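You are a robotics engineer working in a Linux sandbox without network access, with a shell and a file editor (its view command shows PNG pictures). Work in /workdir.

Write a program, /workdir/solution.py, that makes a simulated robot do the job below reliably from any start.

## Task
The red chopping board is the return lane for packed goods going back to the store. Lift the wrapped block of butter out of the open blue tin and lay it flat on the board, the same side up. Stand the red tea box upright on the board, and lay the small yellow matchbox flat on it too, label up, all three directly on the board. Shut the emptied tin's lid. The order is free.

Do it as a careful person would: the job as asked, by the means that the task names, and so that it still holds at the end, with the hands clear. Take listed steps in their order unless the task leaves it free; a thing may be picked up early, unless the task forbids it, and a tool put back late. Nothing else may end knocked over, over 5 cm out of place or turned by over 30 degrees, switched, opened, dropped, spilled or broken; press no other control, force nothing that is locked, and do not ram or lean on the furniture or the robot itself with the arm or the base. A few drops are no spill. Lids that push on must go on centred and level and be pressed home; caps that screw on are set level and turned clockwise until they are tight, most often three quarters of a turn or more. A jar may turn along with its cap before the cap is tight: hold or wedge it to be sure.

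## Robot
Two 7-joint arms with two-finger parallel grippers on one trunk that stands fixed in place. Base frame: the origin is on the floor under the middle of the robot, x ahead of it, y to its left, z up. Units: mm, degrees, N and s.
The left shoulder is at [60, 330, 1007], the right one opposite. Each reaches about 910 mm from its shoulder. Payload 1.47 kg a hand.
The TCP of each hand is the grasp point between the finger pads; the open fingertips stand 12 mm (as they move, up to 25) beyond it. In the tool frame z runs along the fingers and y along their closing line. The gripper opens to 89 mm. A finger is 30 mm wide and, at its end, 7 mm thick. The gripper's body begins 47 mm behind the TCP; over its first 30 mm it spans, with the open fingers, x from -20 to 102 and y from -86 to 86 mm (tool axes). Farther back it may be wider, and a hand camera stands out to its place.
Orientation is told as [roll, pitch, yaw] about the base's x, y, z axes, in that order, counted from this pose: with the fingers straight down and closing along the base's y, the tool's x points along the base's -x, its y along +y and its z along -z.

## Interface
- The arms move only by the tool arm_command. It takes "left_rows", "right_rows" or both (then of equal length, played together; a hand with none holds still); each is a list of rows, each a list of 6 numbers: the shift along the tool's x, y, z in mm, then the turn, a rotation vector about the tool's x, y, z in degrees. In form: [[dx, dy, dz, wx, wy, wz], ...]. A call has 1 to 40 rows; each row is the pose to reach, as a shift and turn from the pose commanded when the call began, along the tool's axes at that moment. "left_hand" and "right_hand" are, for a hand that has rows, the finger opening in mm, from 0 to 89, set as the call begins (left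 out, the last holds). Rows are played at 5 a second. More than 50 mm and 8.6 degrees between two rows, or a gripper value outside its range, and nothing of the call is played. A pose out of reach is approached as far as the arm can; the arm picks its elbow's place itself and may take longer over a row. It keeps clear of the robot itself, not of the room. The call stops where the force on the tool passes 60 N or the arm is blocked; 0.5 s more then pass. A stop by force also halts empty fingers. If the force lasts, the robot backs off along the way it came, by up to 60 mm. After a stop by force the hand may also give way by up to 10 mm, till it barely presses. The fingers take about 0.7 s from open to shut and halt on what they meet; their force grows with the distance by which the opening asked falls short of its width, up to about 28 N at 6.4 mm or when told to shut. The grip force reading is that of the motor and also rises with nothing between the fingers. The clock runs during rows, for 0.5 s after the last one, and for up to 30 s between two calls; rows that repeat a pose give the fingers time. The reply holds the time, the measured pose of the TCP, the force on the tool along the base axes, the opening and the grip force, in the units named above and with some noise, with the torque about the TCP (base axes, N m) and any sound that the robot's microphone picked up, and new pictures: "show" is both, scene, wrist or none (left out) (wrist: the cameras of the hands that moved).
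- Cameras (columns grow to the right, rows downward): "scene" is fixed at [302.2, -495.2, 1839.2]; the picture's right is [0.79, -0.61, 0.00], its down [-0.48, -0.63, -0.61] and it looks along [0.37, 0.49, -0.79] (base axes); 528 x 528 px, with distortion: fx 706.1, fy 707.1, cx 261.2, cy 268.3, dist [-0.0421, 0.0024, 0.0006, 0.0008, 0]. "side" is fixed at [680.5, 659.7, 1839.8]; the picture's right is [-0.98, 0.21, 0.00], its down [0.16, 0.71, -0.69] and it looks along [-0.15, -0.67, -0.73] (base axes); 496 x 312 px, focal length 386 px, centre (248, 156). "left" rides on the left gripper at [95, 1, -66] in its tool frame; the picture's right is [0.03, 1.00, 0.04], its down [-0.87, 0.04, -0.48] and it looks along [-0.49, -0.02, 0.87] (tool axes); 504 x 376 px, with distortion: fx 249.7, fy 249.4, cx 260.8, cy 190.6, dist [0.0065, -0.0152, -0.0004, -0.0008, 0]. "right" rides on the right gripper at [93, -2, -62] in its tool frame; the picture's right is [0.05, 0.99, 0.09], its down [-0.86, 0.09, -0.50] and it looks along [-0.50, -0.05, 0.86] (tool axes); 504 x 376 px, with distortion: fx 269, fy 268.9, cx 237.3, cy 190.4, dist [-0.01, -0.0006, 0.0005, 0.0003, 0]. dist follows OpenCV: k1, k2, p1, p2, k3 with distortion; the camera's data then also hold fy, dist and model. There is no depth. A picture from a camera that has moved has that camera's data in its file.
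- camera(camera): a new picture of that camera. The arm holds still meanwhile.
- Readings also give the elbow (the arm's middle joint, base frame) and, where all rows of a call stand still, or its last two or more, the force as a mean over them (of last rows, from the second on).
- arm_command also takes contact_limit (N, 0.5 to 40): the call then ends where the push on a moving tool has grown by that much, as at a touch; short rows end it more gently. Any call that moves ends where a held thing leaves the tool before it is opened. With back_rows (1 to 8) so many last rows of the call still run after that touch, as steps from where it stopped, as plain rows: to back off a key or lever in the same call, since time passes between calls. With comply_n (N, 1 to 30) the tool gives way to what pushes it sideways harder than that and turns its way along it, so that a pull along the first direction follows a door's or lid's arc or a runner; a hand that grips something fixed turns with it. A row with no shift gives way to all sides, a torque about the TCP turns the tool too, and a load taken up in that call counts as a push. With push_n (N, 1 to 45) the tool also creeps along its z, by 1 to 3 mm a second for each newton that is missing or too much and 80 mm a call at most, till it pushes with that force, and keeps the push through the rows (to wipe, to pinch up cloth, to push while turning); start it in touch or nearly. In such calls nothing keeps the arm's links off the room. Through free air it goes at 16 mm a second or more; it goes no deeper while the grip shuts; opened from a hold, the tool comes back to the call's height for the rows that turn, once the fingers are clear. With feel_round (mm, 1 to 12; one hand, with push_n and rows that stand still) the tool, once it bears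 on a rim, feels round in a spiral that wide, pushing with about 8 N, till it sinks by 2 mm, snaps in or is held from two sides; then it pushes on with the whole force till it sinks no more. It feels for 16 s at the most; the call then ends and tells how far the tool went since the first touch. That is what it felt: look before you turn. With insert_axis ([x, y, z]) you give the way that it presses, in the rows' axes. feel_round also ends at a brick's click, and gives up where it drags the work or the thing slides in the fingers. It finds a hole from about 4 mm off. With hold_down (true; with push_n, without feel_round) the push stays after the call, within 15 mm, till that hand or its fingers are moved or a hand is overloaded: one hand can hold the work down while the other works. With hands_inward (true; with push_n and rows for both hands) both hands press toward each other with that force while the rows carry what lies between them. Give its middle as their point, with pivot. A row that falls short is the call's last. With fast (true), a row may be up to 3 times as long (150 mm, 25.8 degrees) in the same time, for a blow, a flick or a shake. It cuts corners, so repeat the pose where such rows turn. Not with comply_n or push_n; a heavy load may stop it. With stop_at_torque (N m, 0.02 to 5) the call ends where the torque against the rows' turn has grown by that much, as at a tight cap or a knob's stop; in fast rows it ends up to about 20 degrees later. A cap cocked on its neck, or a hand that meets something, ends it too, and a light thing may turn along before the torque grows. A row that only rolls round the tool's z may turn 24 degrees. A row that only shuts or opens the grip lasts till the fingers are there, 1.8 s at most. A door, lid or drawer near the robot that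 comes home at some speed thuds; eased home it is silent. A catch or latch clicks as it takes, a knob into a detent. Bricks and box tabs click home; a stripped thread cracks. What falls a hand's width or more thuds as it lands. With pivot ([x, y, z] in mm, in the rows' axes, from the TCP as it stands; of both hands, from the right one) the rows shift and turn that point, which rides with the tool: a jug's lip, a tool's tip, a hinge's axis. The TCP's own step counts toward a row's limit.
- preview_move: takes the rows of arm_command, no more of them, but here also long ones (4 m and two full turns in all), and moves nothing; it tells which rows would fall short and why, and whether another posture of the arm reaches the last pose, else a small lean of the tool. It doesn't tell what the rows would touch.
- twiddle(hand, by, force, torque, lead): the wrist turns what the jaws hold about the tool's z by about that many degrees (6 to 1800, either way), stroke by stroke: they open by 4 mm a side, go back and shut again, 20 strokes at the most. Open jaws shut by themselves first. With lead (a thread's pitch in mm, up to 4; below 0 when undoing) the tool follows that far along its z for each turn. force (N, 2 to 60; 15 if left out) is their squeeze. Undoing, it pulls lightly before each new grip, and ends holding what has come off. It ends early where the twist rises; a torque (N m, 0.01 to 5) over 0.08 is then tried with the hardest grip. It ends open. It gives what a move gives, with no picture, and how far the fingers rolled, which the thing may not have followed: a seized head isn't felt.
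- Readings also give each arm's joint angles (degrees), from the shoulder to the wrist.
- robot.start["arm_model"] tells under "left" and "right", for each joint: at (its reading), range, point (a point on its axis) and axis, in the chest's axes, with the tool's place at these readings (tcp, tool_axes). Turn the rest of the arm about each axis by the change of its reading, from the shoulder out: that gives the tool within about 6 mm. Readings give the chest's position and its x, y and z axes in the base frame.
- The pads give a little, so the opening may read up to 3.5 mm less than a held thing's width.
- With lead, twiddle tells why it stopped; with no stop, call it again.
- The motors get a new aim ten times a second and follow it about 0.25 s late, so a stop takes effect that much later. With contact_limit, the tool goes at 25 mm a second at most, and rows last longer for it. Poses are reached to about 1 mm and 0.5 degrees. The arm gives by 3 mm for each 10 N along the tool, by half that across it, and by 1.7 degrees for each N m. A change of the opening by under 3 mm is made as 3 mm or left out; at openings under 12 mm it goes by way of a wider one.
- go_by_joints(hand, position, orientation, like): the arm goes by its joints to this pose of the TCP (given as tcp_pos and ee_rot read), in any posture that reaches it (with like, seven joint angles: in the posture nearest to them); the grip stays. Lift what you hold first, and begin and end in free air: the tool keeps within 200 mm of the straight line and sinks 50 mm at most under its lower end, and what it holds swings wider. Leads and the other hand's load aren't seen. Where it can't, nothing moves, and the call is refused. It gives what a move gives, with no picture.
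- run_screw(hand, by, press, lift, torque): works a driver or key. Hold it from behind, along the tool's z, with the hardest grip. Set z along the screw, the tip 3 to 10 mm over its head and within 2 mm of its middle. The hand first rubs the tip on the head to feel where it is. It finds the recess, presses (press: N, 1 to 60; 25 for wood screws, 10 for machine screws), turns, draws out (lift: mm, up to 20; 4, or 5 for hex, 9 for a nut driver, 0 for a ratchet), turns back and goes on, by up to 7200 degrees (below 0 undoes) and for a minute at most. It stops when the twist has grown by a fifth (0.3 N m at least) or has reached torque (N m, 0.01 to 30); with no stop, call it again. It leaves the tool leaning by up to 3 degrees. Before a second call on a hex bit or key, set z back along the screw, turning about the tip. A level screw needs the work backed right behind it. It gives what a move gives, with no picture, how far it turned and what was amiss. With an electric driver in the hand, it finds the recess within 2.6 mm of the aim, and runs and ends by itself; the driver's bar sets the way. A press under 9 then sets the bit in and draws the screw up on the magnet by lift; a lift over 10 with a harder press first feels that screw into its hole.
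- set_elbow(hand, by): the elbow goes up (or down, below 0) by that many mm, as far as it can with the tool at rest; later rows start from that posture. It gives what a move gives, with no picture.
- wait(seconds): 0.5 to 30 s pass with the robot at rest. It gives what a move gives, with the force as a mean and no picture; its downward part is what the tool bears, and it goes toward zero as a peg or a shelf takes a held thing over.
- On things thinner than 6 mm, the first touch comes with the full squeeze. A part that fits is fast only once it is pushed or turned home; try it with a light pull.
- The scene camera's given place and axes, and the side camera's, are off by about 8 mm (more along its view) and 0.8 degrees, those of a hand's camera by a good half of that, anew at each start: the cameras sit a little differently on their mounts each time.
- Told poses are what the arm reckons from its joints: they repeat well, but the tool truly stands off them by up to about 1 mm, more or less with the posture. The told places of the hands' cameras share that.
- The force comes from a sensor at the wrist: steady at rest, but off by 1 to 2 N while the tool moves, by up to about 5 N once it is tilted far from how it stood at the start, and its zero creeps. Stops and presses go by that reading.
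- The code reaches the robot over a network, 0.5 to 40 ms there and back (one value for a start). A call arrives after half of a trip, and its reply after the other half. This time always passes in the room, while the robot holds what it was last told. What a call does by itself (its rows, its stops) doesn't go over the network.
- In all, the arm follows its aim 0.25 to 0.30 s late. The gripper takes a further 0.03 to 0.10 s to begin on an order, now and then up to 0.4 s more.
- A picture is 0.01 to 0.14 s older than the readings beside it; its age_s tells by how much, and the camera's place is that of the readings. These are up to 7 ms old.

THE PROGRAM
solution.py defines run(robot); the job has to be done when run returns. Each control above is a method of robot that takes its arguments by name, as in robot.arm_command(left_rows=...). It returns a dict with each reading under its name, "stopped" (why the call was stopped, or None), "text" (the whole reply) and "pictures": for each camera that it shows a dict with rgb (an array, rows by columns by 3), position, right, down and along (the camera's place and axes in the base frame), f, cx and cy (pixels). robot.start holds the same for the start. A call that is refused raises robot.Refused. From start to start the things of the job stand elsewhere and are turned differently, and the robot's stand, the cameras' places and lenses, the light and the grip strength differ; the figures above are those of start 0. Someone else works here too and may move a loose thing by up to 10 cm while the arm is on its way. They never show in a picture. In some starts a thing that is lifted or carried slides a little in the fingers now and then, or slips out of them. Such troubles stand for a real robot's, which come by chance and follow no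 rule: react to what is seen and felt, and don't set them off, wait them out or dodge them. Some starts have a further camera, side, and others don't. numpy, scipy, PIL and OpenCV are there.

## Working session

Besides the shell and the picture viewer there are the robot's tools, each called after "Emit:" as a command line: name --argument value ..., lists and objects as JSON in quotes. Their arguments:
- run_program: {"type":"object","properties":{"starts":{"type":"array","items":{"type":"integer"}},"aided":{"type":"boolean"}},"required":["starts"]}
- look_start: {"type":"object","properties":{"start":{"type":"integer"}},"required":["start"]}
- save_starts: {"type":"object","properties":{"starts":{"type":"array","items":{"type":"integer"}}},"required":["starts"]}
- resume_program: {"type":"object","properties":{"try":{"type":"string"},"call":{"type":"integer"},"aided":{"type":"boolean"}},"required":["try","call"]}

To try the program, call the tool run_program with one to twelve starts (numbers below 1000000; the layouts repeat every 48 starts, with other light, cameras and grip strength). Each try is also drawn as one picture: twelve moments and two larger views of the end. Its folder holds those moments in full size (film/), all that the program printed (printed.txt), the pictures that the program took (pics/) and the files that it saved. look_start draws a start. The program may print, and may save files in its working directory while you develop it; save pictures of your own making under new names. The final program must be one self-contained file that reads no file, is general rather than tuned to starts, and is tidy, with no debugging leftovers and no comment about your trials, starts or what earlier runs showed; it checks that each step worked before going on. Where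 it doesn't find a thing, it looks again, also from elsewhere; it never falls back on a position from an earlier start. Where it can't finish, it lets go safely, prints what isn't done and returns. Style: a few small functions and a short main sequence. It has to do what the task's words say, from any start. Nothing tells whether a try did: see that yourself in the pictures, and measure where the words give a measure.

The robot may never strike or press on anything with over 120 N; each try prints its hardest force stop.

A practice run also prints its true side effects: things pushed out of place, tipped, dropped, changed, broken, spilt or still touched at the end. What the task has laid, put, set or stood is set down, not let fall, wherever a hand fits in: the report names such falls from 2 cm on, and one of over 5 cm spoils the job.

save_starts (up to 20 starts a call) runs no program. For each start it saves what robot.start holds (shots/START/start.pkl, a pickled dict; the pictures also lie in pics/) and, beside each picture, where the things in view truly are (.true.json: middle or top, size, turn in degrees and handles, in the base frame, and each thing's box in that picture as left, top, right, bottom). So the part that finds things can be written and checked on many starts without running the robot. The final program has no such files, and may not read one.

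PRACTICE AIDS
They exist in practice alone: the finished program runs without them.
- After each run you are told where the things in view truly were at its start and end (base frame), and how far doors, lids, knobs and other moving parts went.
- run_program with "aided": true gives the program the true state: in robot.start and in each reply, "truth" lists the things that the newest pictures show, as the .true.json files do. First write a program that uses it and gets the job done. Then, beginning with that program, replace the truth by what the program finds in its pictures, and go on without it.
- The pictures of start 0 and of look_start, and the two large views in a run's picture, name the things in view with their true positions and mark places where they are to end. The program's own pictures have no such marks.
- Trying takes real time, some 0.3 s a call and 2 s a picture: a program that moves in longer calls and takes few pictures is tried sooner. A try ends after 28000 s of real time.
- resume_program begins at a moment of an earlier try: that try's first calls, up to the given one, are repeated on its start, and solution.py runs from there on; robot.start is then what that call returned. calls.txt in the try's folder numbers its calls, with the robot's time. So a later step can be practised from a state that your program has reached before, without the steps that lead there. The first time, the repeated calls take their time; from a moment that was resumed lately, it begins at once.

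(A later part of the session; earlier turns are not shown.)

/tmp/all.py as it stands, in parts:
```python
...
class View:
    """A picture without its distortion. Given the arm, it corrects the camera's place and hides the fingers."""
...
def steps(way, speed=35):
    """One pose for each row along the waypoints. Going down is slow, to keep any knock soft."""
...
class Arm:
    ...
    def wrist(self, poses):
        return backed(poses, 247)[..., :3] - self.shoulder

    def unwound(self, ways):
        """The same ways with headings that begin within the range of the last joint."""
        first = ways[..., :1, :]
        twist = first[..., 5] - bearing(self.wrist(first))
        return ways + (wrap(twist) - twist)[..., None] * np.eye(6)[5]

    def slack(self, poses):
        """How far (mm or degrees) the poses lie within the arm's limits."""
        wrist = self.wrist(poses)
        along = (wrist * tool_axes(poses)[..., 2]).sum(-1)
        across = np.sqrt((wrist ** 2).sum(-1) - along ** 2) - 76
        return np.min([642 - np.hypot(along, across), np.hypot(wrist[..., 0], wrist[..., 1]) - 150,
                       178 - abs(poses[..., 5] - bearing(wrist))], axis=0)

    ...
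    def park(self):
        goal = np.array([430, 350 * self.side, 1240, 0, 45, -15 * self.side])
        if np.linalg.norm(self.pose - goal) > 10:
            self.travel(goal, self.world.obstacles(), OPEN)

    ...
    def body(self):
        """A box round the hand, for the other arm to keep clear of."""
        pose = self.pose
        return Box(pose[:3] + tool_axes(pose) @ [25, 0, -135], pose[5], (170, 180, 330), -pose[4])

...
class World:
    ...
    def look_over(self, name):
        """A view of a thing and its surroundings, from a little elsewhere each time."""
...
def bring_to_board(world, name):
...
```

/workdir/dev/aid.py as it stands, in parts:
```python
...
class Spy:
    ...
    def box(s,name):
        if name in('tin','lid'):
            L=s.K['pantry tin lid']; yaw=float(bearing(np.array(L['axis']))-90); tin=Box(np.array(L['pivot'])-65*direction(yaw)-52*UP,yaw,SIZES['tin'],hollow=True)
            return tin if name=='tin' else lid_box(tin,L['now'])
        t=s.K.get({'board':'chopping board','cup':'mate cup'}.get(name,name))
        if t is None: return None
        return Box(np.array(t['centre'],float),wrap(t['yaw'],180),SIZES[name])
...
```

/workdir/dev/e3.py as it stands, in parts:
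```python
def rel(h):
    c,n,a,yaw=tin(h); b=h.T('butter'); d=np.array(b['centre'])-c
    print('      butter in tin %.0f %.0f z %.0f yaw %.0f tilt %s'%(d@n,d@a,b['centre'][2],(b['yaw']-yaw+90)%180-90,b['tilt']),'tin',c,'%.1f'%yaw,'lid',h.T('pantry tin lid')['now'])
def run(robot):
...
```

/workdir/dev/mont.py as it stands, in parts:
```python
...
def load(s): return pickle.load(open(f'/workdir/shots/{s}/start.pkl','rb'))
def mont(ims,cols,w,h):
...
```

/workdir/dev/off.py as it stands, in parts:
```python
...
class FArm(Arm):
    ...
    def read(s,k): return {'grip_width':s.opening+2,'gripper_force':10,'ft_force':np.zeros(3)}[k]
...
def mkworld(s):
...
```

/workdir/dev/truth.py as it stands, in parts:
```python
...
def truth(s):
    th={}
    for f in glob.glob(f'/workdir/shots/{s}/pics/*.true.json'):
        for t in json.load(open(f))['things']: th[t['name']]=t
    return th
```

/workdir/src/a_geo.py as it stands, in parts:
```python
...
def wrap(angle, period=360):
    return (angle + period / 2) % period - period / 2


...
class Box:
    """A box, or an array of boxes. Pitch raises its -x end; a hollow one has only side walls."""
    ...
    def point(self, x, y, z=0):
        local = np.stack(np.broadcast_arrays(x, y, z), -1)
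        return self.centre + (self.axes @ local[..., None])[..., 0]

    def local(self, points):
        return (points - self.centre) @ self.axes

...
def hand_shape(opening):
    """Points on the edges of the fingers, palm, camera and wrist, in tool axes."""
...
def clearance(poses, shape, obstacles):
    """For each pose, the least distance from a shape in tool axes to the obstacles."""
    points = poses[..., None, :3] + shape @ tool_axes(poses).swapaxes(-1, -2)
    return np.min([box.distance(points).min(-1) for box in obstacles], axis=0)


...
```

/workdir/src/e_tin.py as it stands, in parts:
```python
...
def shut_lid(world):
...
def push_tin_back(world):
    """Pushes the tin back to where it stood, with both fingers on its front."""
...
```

View /workdir/start0/pics/000_scene.png

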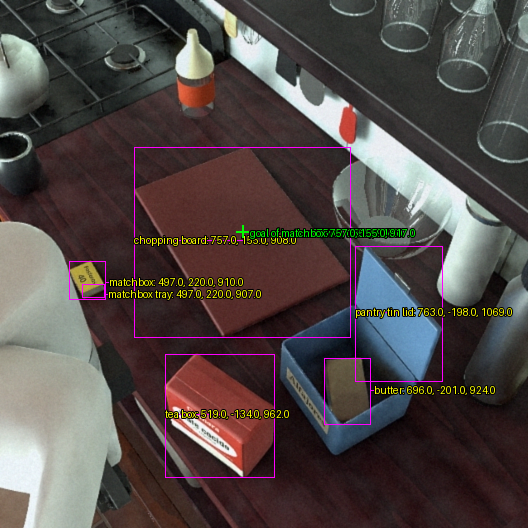

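```bash
cd /workdir; cat dev/truth.py dev/t3.py dev/data.py dev/v11.py; cat dev/src_old2/f_butter.py; cat shots/2/*.true.json 2>/dev/null | head -c 1500; ls shots/2 shots/2/pics
```

```text
import json,glob,pickle,numpy as np
def load(s): return pickle.load(open(f'/workdir/shots/{s}/start.pkl','rb'))
def truth(s):
    th={}
    for f in glob.glob(f'/workdir/shots/{s}/pics/*.true.json'):
        for t in json.load(open(f))['things']: th[t['name']]=t
    return th
# kinematic dry run of the plans on the saved layouts
exec(open('/workdir/dev/off.py').read())
exec(compile(src,'all','exec'))
class FArm(Arm):
    pose=None
    def command(s,poses,**o):
        s.pose=poses[-1].copy(); s.world.rows+=len(poses)
    def feel(s,goal,limit=3):
        d=20 if s.load is not None else 0
        s.pose=shifted(goal,UP*d); return d
    def read(s,k): return {'grip_width':s.opening+2,'gripper_force':10}[k]
for st in map(int,sys.argv[1:]) if sys.argv[1:] else [s for s in range(36) if s!=7]:
    w=mkworld(st); w.rows=0; w.arms=[FArm(w,'left'),FArm(w,'right')]; t0=time.time(); out=[]
    for a in w.arms: a.pose=np.array([430.,350*a.side,1215,0,45,-15*a.side])
    w.update=lambda n,a:0
    _pd=globals().get('_pd',put_down)
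    def put_down(world,arm,name,hold,h):
        _pd(world,arm,name,hold,h); out.append('%s:%s%.0f%s'%(name[0],arm.name[0].upper(),hold[4],np.round(world.things['board'].local(world.things[name].centre)[:2]).astype(int)))
    try:
        tin=w.things['tin']; b=w.things['butter']; w.things['butter']=Box(tin.point(0,0,-28),tin.yaw+np.copysign(39,wrap(b.yaw-tin.yaw,180)),b.size)
        for n in ('tea box','matchbox','butter'): step=n; bring_to_board(w,n)
        out.append('pull %.0f'%np.linalg.norm(w.things['tin'].centre-w.tin_home.centre))
        step='lid'; shut_lid(w); step='back'; push_tin_back(w); step='park'
        for a in w.arms: a.park()
    except Trouble as e: out.append('TROUBLE %s %s'%(step,e))
    print(st,*out,'rows',w.rows,'%.0fs'%(time.time()-t0),flush=True)
import os; os.environ["OMP_NUM_THREADS"]=os.environ["OPENBLAS_NUM_THREADS"]="1"
import sys,glob,os; sys.path.insert(0,'/workdir/dev')
from truth import *; from logs import *; from mont import mont
exec(open('/workdir/src/a_geo.py').read())
def boxes(K):
    B={}
    if 'pantry tin lid' in K:
        L=K['pantry tin lid']; yaw=float(bearing(np.array(L['axis']))-90); B['tin']=Box(np.array(L['pivot'])-65*direction(yaw)-52*UP,yaw,SIZES['tin'],hollow=True); B['lid']=lid_box(B['tin'],L['now'])
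    for n,m in {'board':'chopping board','cup':'mate cup','tea box':'tea box','matchbox':'matchbox','butter':'butter'}.items():
        if m in K: B[n]=Box(np.array(K[m]['centre'],float),wrap(K[m].get('yaw',0),180),SIZES[n])
    return B
def shots():
    for s in range(36):
        st=load(s); B=boxes(truth(s))
        for c,p in st['pictures'].items(): yield f's{s}',c,p,B,st
LOGS='022_start0 024_start1 024_start2 024_start10 024_start11 024_start19 024_start31 028_start20 028_start25 028_start27'.split()
def logged(logs=LOGS):
    for d in logs:
        for i,e in enumerate(loadlog(d)):
            if e[0]!='start': yield f'{d}:{i}',e[1],e[2],boxes(e[4]),e[5]
def draw(view,p,items,crop=None):
    lens=np.array([[p["f"],0,p["cx"]],[0,p.get("fy",p["f"]),p["cy"]],UP])
    im=cv2.undistort(np.ascontiguousarray(p['rgb'][...,::-1]),lens,np.array(p.get('dist',[0.]*5)))
    k=2; im=cv2.resize(im,None,fx=k,fy=k,interpolation=cv2.INTER_CUBIC)
    for b,col in items:
        if b is None: continue
        P=b.edge_points().reshape(12,-1,3); px=(view.project(P)+0.5+0.5j)*k-0.5-0.5j; ok=(P-view.position)@np.array(p['along'])>10
        for e,o in zip(px,ok):
            if o.sum()>1: cv2.polylines(im,[np.int32(np.c_[e[o].real,e[o].imag]*16)],False,col,1,cv2.LINE_AA,4)
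    if crop is not None:
        c=view.project(crop[0])*k; r=int(crop[1]*k); im=cv2.getRectSubPix(im,(r*8//3,2*r),(float(np.clip(c.real,0,im.shape[1]-1)),float(np.clip(c.imag,0,im.shape[0]-1))))
    return im
from data import *
ims=[]
for a in sys.argv[1:]:
    d,idx=a.split(':'); L=loadlog(d)
    for i in map(int,idx.split(',')): ims.append((f'{d} {i} {L[i][1]}',L[i][2]['rgb'][...,::-1]))
cv2.imwrite('m0.png',mont(ims,min(4,len(ims)),480,360))


# ---------------------------------------------------------------- the butter in the tin
# The hand fits round the butter only when it lies near the middle of the tin, along a diagonal.
# A place of the butter is (x, y, turn in radians) in the axes of the tin.

def butter_in_tin(world):
    return bool(abs(world.things["tin"].local(world.things["butter"].centre))[:2].max() < 70)


def awkwardness(places, across=12, turn=26):
    """Below 1 where the fingertips just get round the butter."""
    offset = ((places[..., 0] + 1j * places[..., 1]) / np.exp(1j * places[..., 2])).imag
    return np.hypot(offset / across, (abs(wrap(np.degrees(places[..., 2]), 180)) - 38) / turn)


def jam(places):
    """How far the butter would reach into a wall."""
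    cos, sin = abs(np.cos(places[..., 2])), abs(np.sin(places[..., 2]))
    extent = np.stack([cos, sin], -1) * SIZES["butter"][0] + np.stack([sin, cos], -1) * SIZES["butter"][1]
    return (abs(places[..., :2]) + (extent - SIZES["tin"][:2]) / 2 + WALL).max(-1)


def depths(places, points):
    """The points (complex) in the axes of the butter, and how deep they lie under its ends and sides."""
    local = (points - (places[..., 0] + 1j * places[..., 1])[..., None]) / np.exp(1j * places[..., 2:])
    return local, np.stack([SIZES["butter"][0] / 2 - abs(local.real), SIZES["butter"][1] / 2 - abs(local.imag)])


def slide(places, points, step, friction=0.5, gyration=54):
    """Where the butter gets to when fingertip points that have taken a small step push it aside."""
    local, depth = depths(places, points)
    each, deepest = np.arange(len(places)), depth.min(0).argmax(1)
    lever, depth, turn = local[each, deepest], depth[:, each, deepest], np.exp(1j * places[:, 2])
    normal = 1e-9 - np.where(depth[0] < depth[1], np.sign(lever.real), 1j * np.sign(lever.imag))
    depth, lever, drag = np.maximum(depth.min(0), 0), lever / normal / gyration, (step / turn / normal).imag
    a, b = -lever.imag, lever.real
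    rub = ((1 + a * a) * drag - a * b * depth) / np.maximum((1 + b * b) * depth - a * b * drag, 1e-6)
    rub = np.clip(rub, -friction, friction)
    push = depth / np.maximum(1 + a * (a + b * rub), 0.5)
    shift = push * (1 + 1j * rub) * normal * turn
    return places + np.stack([shift.real, shift.imag, push * (a + b * rub) / gyration], -1)


def strokes(world, arm):
    """Yields openings and ways for strokes just under the butter's top that touch nothing else.

    The fingers are either shut, or one of them stays outside the wall.
    """
    tin, obstacles = world.things["tin"], world.obstacles("butter", "counter")
    height = world.things["butter"].top - tin.centre[2] - 7
    for (opening, lean, side), heading in product(((0, 30, 0), (46, 18, 1), (46, 18, -1)), range(0, 360, 10)):
        x, y, roll = rng.uniform(-1, 1, (3, 700)) * [[55], [65], [lean]]
        poses = tips_at(tin.point(x, y, height), roll, 0, tin.yaw + heading, opening)
        ways = arm.unwound(from_above(shifted(poses, side * (opening / 2 + 3.5) * tool_axes(poses)[..., 1]), 85))
        ways = ways[(arm.slack(ways).min(1) > 3) & is_clear(ways[:, 1:], hand_shape(opening), [tin], 3)]
        poses = ways[is_clear(ways, hand_shape(opening), obstacles, 3), 1]
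        if len(poses) > 1:
            ways = poses[rng.integers(len(poses), size=(1000, 2))]
            length = np.linalg.norm(ways[:, 1] - ways[:, 0], axis=1)
            ways = ways[(length > 12) & (length < 65)][:120]
            yield from ((opening, way) for way in ways[is_clear(ways.mean(1)[:, None], hand_shape(opening), [tin], 3)])


def plan_push(place, tips, ahead):
    """Awkwardness to be reached, stroke and share of it, looking that many further strokes ahead."""
    gap = -depths(place, tips[:, 0])[1].min(0).max(1)
    chosen = np.flatnonzero((gap > 3) & (gap < 25))
    start, travel = tips[chosen, 0], tips[chosen, 1] - tips[chosen, 0]
    places, shares = [np.tile(place, (len(chosen), 1))], np.linspace(0.05, 1, 20)
    for share in shares:
        places.append(slide(places[-1], start + share * travel, travel.mean(1) / len(shares)))
    places = np.stack(places[1:], 1)
    stroke, step = np.nonzero((np.maximum.accumulate(jam(places), 1) < max(1, jam(place)))
                              & (abs((places - place) / [5, 5, 0.07]).max(-1) > 1))
    places = places[stroke, step]
    if len(places) == 0:
        return np.inf, None, None
    costs = awkwardness(places)
    if ahead and costs.min() > 0.6:
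        order = np.argsort(awkwardness(places, 25, 20) + np.maximum(places[:, 0] - 8, 0) / 25)
        distinct = np.unique(np.round((places[order] - place) / [12, 12, 0.17]), axis=0, return_index=True)[1]
        for index in order[np.sort(distinct)[:12]]:
            costs[index] = min(costs[index], max(plan_push(places[index], tips, ahead - 1)[0], 0.4) + 0.15)
    best = costs.argmin()
    return costs[best], chosen[stroke[best]], shares[step[best]]


def push_butter(world, arm):
    tin, butter = world.things["tin"], world.things["butter"]
    found = list(strokes(world, arm))
    if not found:
        raise Trouble("no finger gets down beside the butter")
    openings, ways = map(np.array, zip(*found))
    x, y, side = grid((-15.5, -5, 5, 15.5), (0, 7), (1, -1))
    ends = np.stack(np.broadcast_arrays(x, side * (openings[:, None] / 2 + y), linkage(openings[:, None])[1] - 3), -1)
    tips = tin.local(ways[..., None, :3] + ends[:, None] @ tool_axes(ways).swapaxes(-1, -2)) @ [1, 1j, 0]
    _, index, share = plan_push(np.r_[tin.local(butter.centre)[:2], np.radians(butter.yaw - tin.yaw)], tips, 1)
    if index is None:
        raise Trouble("no finger gets down beside the butter")
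    start, end = ways[index]
    arm.travel(shifted(start, UP * 85), world.obstacles(), int(openings[index]))
    if arm.feel(start) < 3:
        arm.move(start + share * (end - start), speed=3)
        arm.move(arm.pose + min(1, 2 / np.linalg.norm((end - start)[:2])) * (start - end))
    arm.rise(85)


def butter_holds(world, depth, opening, along, across, twist):
    """Ways down round the butter, their costs, and where closing the fingers would put the butter."""
    tin, butter = world.things["tin"], world.things["butter"]
    x, y, twist, flip = grid(along, across, twist, (0, 180))
    holds = tips_at(butter.point(x, y, butter.size[2] / 2 - depth), 0, 0, butter.yaw + flip + twist, opening)
    held = Box(butter.point(x, y) - x[:, None] * direction(butter.yaw + twist), butter.yaw + twist, butter.size)
    fits = inset(held, tin) > WALL - 1
    return from_above(holds[fits], 75 + depth), (abs(x) + abs(y) + abs(twist) / 3)[fits], held.pick(fits)


def centre_butter(world, arm):
    """Nips the top of the butter and turns it to a diagonal. Tells whether the fingers had room."""
    tin, butter = world.things["tin"], world.things["butter"]
    goal = Box(np.r_[tin.centre[:2], butter.centre[2]], butter.yaw, butter.size)
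    turn = wrap(butter.yaw - tin.yaw, 180)
    goal.yaw += np.copysign(39, turn) - turn
    for opening in (66, 74, 82):
        ways, costs, held = butter_holds(world, 7, opening, range(-20, 21, 4), range(-10, 11, 2), range(-30, 31, 5))
        for _, index, way in arm.clear_ways(ways, opening, world.obstacles(), 2.5, costs):
            end = carried(way[1], held.pick(index), goal)
            if clearance(end, hand_shape(66), world.obstacles("butter")) > 2.5 and arm.slack(end) > 0:
                arm.travel(way[0], world.obstacles(), opening)
                if arm.feel(way[1]) < 3:
                    arm.grip(GRIPS["butter"])
                    arm.move(shifted(way[1], 2 * UP), shifted(end, 2 * UP), end, speed=4)
                    arm.grip(66)
                arm.rise(85)
                return True
    return False


def grasp_butter(world, arm):
    """Takes a deep hold on the butter if there is room for one, and returns its pose."""
    for depth, opening in ((18, 68), (15, 66)):
        ways, costs, held = butter_holds(world, depth, opening, range(-9, 10, 3), range(-4, 5, 2), range(-12, 13, 3))
        for _, index, way in arm.clear_ways(ways, opening, world.obstacles(), 2.5, costs):
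            if inset(held.pick(index), world.things["tin"]) > WALL + 2:
                arm.travel(way[0], world.obstacles(), opening)
                if arm.feel(way[1]) > 4:
                    raise Trouble("the hand met something on its way to the butter")
                return close_on(world, arm, "butter")


def lift_butter(world):
    """Makes room round the butter and lifts it out of the tin. Returns the arm and the pose of its hold."""
    arm = tin_arm(world)
    for _ in range(16):
        inspect_tin(world, arm)
        if pull_needed(world, arm) > 20:
            pull_tin(world, arm)
        elif world.things["lid"].pitch < 96:
            open_lid(world, arm)
        elif (hold := grasp_butter(world, arm)) is not None:
            arm.rise(world.things["tin"].size[2] + 15)
            return arm, hold
        elif not centre_butter(world, arm):
            push_butter(world, arm)
    raise Trouble("the fingers find no room round the butter")
shots/2:
pics
start.pkl

shots/2/pics:
000_left.json
000_left.png
000_left.true.json
000_right.json
000_right.png
000_right.true.json
000_scene.json
000_scene.png
000_scene.true.json
000_side.json
000_side.png
000_side.true.json
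```

```bash
cd /workdir/dev; cat > t7.py <<'E'
# dry run of the first survey moves from the start pictures
exec(open('/workdir/dev/off.py').read())
def go(st):
    class R: pass
    r=R(); r.start=load(st); r.Refused=KeyError; w=World(r); poses=[a.pose for a in w.arms]; w.rows=0
    w.arms=[FArm(w,'left'),FArm(w,'right')]
    for a,p in zip(w.arms,poses): a.pose=p
    w.views=[View(p) for p in r.start['pictures'].values()]; out=['slack %s'%[int(a.slack(a.pose)) for a in w.arms]]
    for n in('tin','board'):
        try: w.look_over(n); out.append('%s ok rows %d'%(n,w.rows))
        except Trouble as e: out.append('TROUBLE %s %s %s'%(n,e,poses))
    return ' '.join([str(st),*out])
with mp.Pool(2) as pool:
    for o in pool.imap(go,list(map(int,sys.argv[1:])) or range(36)): print(o,flush=True)
E
time python t7.py
```

```text
0 slack [42, 21] tin ok rows 67 board ok rows 81
1 slack [28, -1] tin ok rows 75 TROUBLE board no clear way for the left hand [array([ 214.2,  237.9, 1327.7,   -0.1,    0. , -180.1]), array([ 326.8, -329.9, 1228.8,   -0.1,    0. ,  180. ])]
2 slack [4, 38] tin ok rows 72 TROUBLE board no clear way for the left hand [array([ 242.5,  307.3, 1304.4,    0. ,    0. , -180.1]), array([ 320. ,   16.6, 1246.8,    0. ,    0. ,  179.9])]
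3 slack [7, 35] tin ok rows 68 board ok rows 87
4 slack [28, 25] tin ok rows 67 board ok rows 82
5 slack [40, 24] tin ok rows 68 board ok rows 88
6 slack [-3, -2] tin ok rows 60 TROUBLE board no clear way for the left hand [array([ 216.4,  325.9, 1312.8,    0. ,    0. ,  180. ]), array([ 326.8, -329.7, 1229.5,    0.1,    0. ,  180. ])]
7 slack [38, 12] tin ok rows 58 board ok rows 67
8 slack [27, 37] tin ok rows 67 board ok rows 82
9 slack [30, 19] tin ok rows 68 board ok rows 84
10 slack [32, 18] tin ok rows 68 board ok rows 85
11 slack [29, 29] tin ok rows 68 board ok rows 81
12 slack [37, 37] tin ok rows 70 board ok rows 86
13 slack [41, 20] tin ok rows 64 board ok rows 80
14 slack [29, 3] tin ok rows 61 board ok rows 87
15 slack [41, 40] tin ok rows 69 board ok rows 87
16 slack [29, 30] tin ok rows 68 board ok rows 85
17 slack [40, 35] tin ok rows 69 board ok rows 88
18 slack [27, 21] tin ok rows 65 board ok rows 73
19 slack [33, -10] TROUBLE tin no clear way for the right hand [array([ 319.6,  -21.4, 1250. ,    0.1,    0. , -179.9]), array([ 182.2, -263.6, 1335.3,    0. ,    0. ,  180.1])] board ok rows 81
20 slack [42, 26] tin ok rows 66 board ok rows 79
21 slack [40, 29] tin ok rows 66 board ok rows 81
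22 slack [28, 26] tin ok rows 67 board ok rows 84
23 slack [27, 36] tin ok rows 67 board ok rows 83
24 slack [40, 24] tin ok rows 65 board ok rows 73
25 slack [30, 21] tin ok rows 71 board ok rows 88
26 slack [43, 33] tin ok rows 66 board ok rows 82
27 slack [25, 42] tin ok rows 65 board ok rows 84
28 slack [42, 37] tin ok rows 68 board ok rows 86
29 slack [41, 21] tin ok rows 68 board ok rows 83
30 slack [41, 33] tin ok rows 68 board ok rows 85
31 slack [24, 10] tin ok rows 59 board ok rows 70
32 slack [23, 41] tin ok rows 67 board ok rows 84
33 slack [24, 28] tin ok rows 67 board ok rows 81
34 slack [28, 30] tin ok rows 67 board ok rows 83
35 slack [25, 39] tin ok rows 67 board ok rows 82
real	0m36.978s
user	1m9.105s
sys	0m2.336s
```

```bash
cd /workdir/dev; cat > /tmp/d.py <<'E'
exec(open('/workdir/dev/t7.py').read().split('with mp')[0])
_t=Arm.travel
def travel(s,goal,obs,o=None):
    try: return _t(s,goal,obs,o)
    except Trouble:
        ends=np.r_[[s.pose],s.unwound(goal[None])]; print(s.name,ends,[a.pose for a in s.world.arms]); P=steps(ends,15)
        print(s.slack(P)); 
        for b in obs+[a.body() for a in s.world.arms if a is not s]: print(clearance(P,hand_shape(89),[b]))
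        raise
Arm.travel=travel
for s in(1,2,6,19): go(s)
E
python /tmp/d.py
```

```text
left [[ 362.8  159.1 1272.     0.    47.9   50.6]
 [  84.5  576.4 1272.     0.    49.7   29.1]] [array([ 362.8,  159.1, 1272. ,    0. ,   47.9,   50.6]), array([ 430., -350., 1240.,    0.,   45.,   15.])]
[  68.6   69.    69.3   69.6   69.8   70.1   70.2   70.3   64.6   48.1   31.6   15.1   -1.4  -17.7  -34.   -50.1  -66.   -81.5  -96.2 -109.3 -118.6 -120.4 -113.6 -101.6  -87.4  -72.1  -56.3  -40.2
  -23.9   -7.5    8.9   25.5   42.1   58.7]
[352.4 352.4 352.4 352.4 352.4 352.4 352.4 352.4 352.4 352.4 352.4 352.4 352.4 352.4 352.4 352.4 352.4 352.4 352.4 352.4 352.4 352.4 352.4 352.4 352.4 352.4 352.4 352.4 352.4 352.4 352.4 352.4 352.4
 352.4]
[271.2 287.  302.9 318.8 334.7 350.6 366.4 382.1 397.8 413.5 429.3 445.1 460.8 476.7 492.5 508.3 524.2 540.1 556.  571.9 587.9 603.8 619.8 635.8 651.8 667.9 683.9 700.  716.1 732.2 748.3 764.5 780.6
 796.8]
left [[ 356.2  259.9 1272.     0.    47.9   58. ]
 [  71.6  570.5 1272.     0.    50.6   23.7]] [array([ 356.2,  259.9, 1272. ,    0. ,   47.9,   58. ]), array([ 430., -350., 1240.,    0.,   45.,   15.])]
[  72.3   73.2   74.    74.7   60.2   42.1   23.9    5.7  -12.5  -30.6  -48.7  -66.8  -84.7 -102.2 -118.9 -131.9 -131.  -117.3 -100.4  -82.8  -64.8  -46.7  -28.5  -10.3    8.    26.2   44.5   62.8
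   66.8]
[352.4 352.4 352.4 352.4 352.4 352.4 352.4 352.4 352.4 352.4 352.4 352.4 352.4 352.4 352.4 352.4 352.4 352.4 352.4 352.4 352.4 352.4 352.4 352.4 352.4 352.4 352.4 352.4 352.4]
[349.3 365.2 381.3 397.4 413.6 429.9 446.2 462.7 479.2 495.5 511.7 527.9 544.2 560.5 577.  593.4 610.  626.6 643.3 660.1 676.9 693.8 710.7 727.7 744.7 759.8 773.5 787.2 800.9]
left [[ 291.7  197.5 1272.     0.    47.8   34. ]
 [  79.   604.2 1272.     0.    47.9   21.2]] [array([ 291.7,  197.5, 1272. ,    0. ,   47.8,   34. ]), array([ 430., -350., 1240.,    0.,   45.,   15.])]
[  72.6   66.2   50.4   34.7   19.     3.4  -12.1  -27.5  -42.6  -57.4  -71.7  -85.1  -97.1 -106.2 -110.6 -108.8 -101.3  -90.3  -77.4  -63.4  -48.8  -33.8  -18.5   -3.1   12.5   28.2   43.9   59.7
   72.6   72.9   73.1]
[352.5 352.5 352.5 352.5 352.5 352.5 352.5 352.5 352.5 352.4 352.4 352.4 352.4 352.4 352.4 352.4 352.4 352.4 352.4 352.4 352.4 352.4 352.4 352.4 352.4 352.4 352.4 352.4 352.4 352.4 352.4]
[378.  393.9 409.7 425.5 441.3 457.1 473.  488.8 504.6 520.5 536.3 552.2 568.1 583.3 598.  612.7 627.4 642.1 656.8 671.5 686.2 700.9 715.7 730.4 745.1 759.9 774.6 789.4 804.1 818.9 833.7]
```

```bash
cd /workdir/dev; cat > t3.py <<'E'
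# kinematic dry run of the plans on the saved layouts
exec(open('/workdir/dev/off.py').read())
_pd=put_down; out=[]
def put_down(world,arm,name,hold,h):
    _pd(world,arm,name,hold,h); out.append('%s:%s%.0f%s'%(name[0],arm.name[0].upper(),hold[4],np.round(world.things['board'].local(world.things[name].centre)[:2]).astype(int)))
_c=FArm.command
def cmd(s,poses,**o):
    _c(s,poses,**o); wr=s.wrist(poses); s.minx=min(getattr(s,'minx',999),wr[:,0].min())
FArm.command=cmd
def go(st):
    w=mkworld(st); t0=time.time(); out.clear(); out.append('yaw %.0f'%w.things['tin'].yaw)
    try:
        tin=w.things['tin']; b=w.things['butter']; w.things['butter']=Box(tin.point(0,0,-28),tin.yaw+np.copysign(39,wrap(b.yaw-tin.yaw,180)),b.size)
        for n in ('tea box','matchbox','butter'): step=n; bring_to_board(w,n)
        out.append('pull %.0f'%np.linalg.norm(w.things['tin'].centre-w.tin_home.centre))
        step='lid'; shut_lid(w); step='back'; push_tin_back(w); step='park'
        for a in w.arms: a.park()
    except Trouble as e: out.append('TROUBLE %s %s'%(step,e))
    return ' '.join([str(st),*out,'rows %d minx %s %.0fs'%(w.rows,[int(getattr(a,'minx',999)) for a in w.arms],time.time()-t0)])
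with mp.Pool(2) as pool:
    for o in pool.imap(go,list(map(int,sys.argv[1:])) or [s for s in range(36) if s!=7]): print(o,flush=True)
E
time python t3.py
```

```text
0 yaw -6 t:L30[-25 120] m:L15[-40 -15] b:R7[-190 -150] b:L15[ -40 -105] pull 75 rows 683 minx [201, 201] 2s
1 yaw 54 t:L30[-25 120] m:L30[-40 -15] b:L7[-190 -120] b:L15[ -40 -105] pull 75 rows 554 minx [41, 201] 3s
2 yaw 33 t:L30[-25 120] m:L15[-40 -15] b:L0[-190  -90] b:L15[ -40 -105] pull 75 rows 632 minx [69, 201] 3s
3 yaw 7 t:L30[ 20 120] m:L15[-55 -15] b:R7[-190 -105] b:R15[ -40 -105] pull 75 rows 638 minx [201, 201] 2s
4 yaw 1 t:L45[-25 120] m:L15[-40 -15] b:R0[-190 -120] b:L30[ -25 -105] pull 118 rows 710 minx [201, 201] 2s
5 yaw 2 t:L30[-25 120] TROUBLE matchbox no hand has room or reach to carry the matchbox rows 108 minx [241, 201] 1s
6 yaw 51 t:L30[-25 120] m:L15[-40 -15] b:L7[-190 -105] b:L15[ -40 -105] pull 75 rows 531 minx [156, 201] 2s
8 yaw 3 t:L30[-10 120] m:L15[-40 -15] b:R7[-190 -105] b:L30[ -25 -105] pull 75 rows 696 minx [201, 201] 2s
9 yaw -12 t:L30[-25 120] m:L30[-40 -15] b:R7[-190 -120] b:L30[ -40 -105] pull 75 rows 675 minx [201, 201] 3s
10 yaw -7 t:L30[-25 120] m:L30[-40 -15] b:R7[-190 -105] b:L30[ -40 -105] pull 75 rows 611 minx [201, 201] 2s
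11 yaw -12 t:L30[-25 120] m:L30[-40 -15] b:R7[-190  -90] b:R30[ -40 -105] pull 76 rows 634 minx [201, 201] 2s
12 yaw 9 t:L30[-25 120] m:L15[-40 -15] b:R0[-190 -150] b:L15[ -40 -105] pull 81 rows 681 minx [201, 195] 2s
13 yaw 7 t:L30[-25 120] m:L30[-40 -15] b:R7[-190 -150] b:L30[ -40 -105] pull 75 rows 674 minx [177, 201] 2s
14 yaw -42 t:R45[-25 120] m:R15[-40 -15] b:R7[-190 -105] b:R30[ 20 -90] pull 75 rows 613 minx [201, 176] 2s
15 yaw -3 t:L30[  5 120] m:L15[-40 -15] b:R7[-190  -90] b:L15[ -40 -105] pull 75 rows 731 minx [196, 201] 2s
16 yaw -1 t:L30[-25 120] m:L30[-40 -15] b:R7[-190 -120] b:L30[ -25 -105] pull 83 rows 688 minx [201, 201] 2s
17 yaw -9 t:L30[ 20 120] m:L15[-40 -15] b:R0[-190 -150] b:L15[ -25 -105] pull 75 rows 621 minx [194, 201] 2s
18 yaw -18 t:L15[-25 120] TROUBLE matchbox no hand has room or reach to carry the matchbox rows 107 minx [299, 201] 1s
19 yaw -38 t:R30[-10 120] m:R15[-40 -15] b:R0[-190  -75] b:R30[ 20 -90] pull 75 rows 571 minx [201, 122] 2s
20 yaw 5 t:L30[-25 120] m:L30[-40 -15] b:R0[-190 -150] b:L30[ -40 -105] pull 75 rows 610 minx [187, 201] 3s
21 yaw 0 t:L30[-25 120] m:L0[-55 -15] b:R7[-190 -150] b:L15[ -40 -105] pull 75 rows 616 minx [182, 201] 4s
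22 yaw 12 t:L30[ 20 120] m:L15[-40 -15] b:R7[-190 -135] b:L15[ -25 -105] pull 75 rows 690 minx [200, 201] 2s
23 yaw 6 t:L30[-25 120] m:L15[-40 -15] b:R0[-190 -150] b:L15[ -40 -105] pull 75 rows 674 minx [201, 201] 2s
24 yaw -22 t:L30[-25 120] TROUBLE matchbox no hand has room or reach to carry the matchbox rows 104 minx [241, 201] 1s
25 yaw -20 t:L30[-25 120] m:L30[-40 -15] b:R7[-190  -90] b:R15[ -40 -105] pull 75 rows 535 minx [198, 201] 2s
26 yaw 6 t:L30[-25 120] m:L30[-40 -15] b:R7[-190 -120] b:L30[ -40 -105] pull 75 rows 622 minx [201, 194] 3s
27 yaw 14 t:L15[-25 120] m:L15[-40 -15] b:R7[-190 -105] b:L15[ -40 -105] pull 75 rows 620 minx [199, 201] 2s
28 yaw 12 t:L15[-25 120] m:L15[-40 -15] b:R0[-190 -135] b:L30[ -25 -105] pull 75 rows 659 minx [170, 201] 2s
29 yaw -1 t:R45[-190   75] t:L45[-25 120] m:L30[-40 -15] b:R0[-190 -150] b:L30[ -40 -105] pull 113 rows 756 minx [201, 201] 3s
30 yaw -2 t:L30[-25 120] m:L30[-40 -15] b:R0[-190 -135] b:R30[ -40 -105] pull 92 rows 545 minx [201, 198] 2s
31 yaw -56 t:R30[-25 120] m:R15[-40 -15] b:R0[-190 -105] b:R30[ 20 -90] pull 75 rows 614 minx [201, 132] 2s
32 yaw 5 t:L30[-25 120] m:L45[-40 -15] b:R7[-190 -105] b:L15[ -40 -105] pull 75 rows 698 minx [170, 201] 2s
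33 yaw 10 t:L30[ 20 120] TROUBLE matchbox no hand has room or reach to carry the matchbox rows 104 minx [283, 201] 1s
34 yaw 1 t:L15[-25 120] TROUBLE matchbox no hand has room or reach to carry the matchbox rows 111 minx [299, 201] 1s
35 yaw 7 t:L15[-25 120] TROUBLE matchbox no hand has room or reach to carry the matchbox rows 121 minx [289, 201] 1s
real	0m42.093s
user	1m20.296s
sys	0m2.516s
```

```bash
cd /workdir/dev; cat > /tmp/d.py <<'E'
exec(open('/workdir/dev/off.py').read())
for st in (5,18,24,33,34,35):
    w=mkworld(st); c=w.robot.box('cup'); print(st,w.things['matchbox'].centre,w.things.get('cup') and w.things['cup'].centre,c and c.centre,w.cupvotes)
E
python /tmp/d.py; python - <<'E'
import sys; sys.path.insert(0,'/workdir/dev')
from truth import *
import collections
print(collections.Counter(n for s in range(36) for n in truth(s)))
E
```

```text
5 [528. 365. 900.] [526.1 485.2 939.5] None 0.5389342
18 [499. 327. 900.] [565.9 399.8 939.5] None 0.68658423
24 [567. 342. 913.] [591.2 419.2 952.5] None 0.6092982
33 [445. 466. 906.] [513.2 526.  945.5] None 0.39354804
34 [510. 336. 910.] [546.  399.  949.5] None 0.7320112
35 [504. 380. 911.] [534.2 445.2 950.5] None 0.67408293
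Counter({'butter': 35, 'chopping board': 35, 'tea box': 35, 'matchbox': 35, 'pantry tin lid': 35, 'matchbox tray': 19, 'pantry tin': 5, 'highball': 2, 'mate cup': 1, 'coffee cup': 1})
```

```bash
cd /workdir/dev; cat > /tmp/d.py <<'E'
import sys; sys.path.insert(0,'/workdir/dev')
from data import *
ims=[]
for s in (5,18,24,33,34,35):
    P=load(s)['pictures']; c='side' if 'side' in P else 'scene'; ims.append((f'{s} {c}',P[c]['rgb'][...,::-1]))
cv2.imwrite('m0.png',mont(ims,3,520,400))
E
python /tmp/d.py
```

```text
(no output)
```

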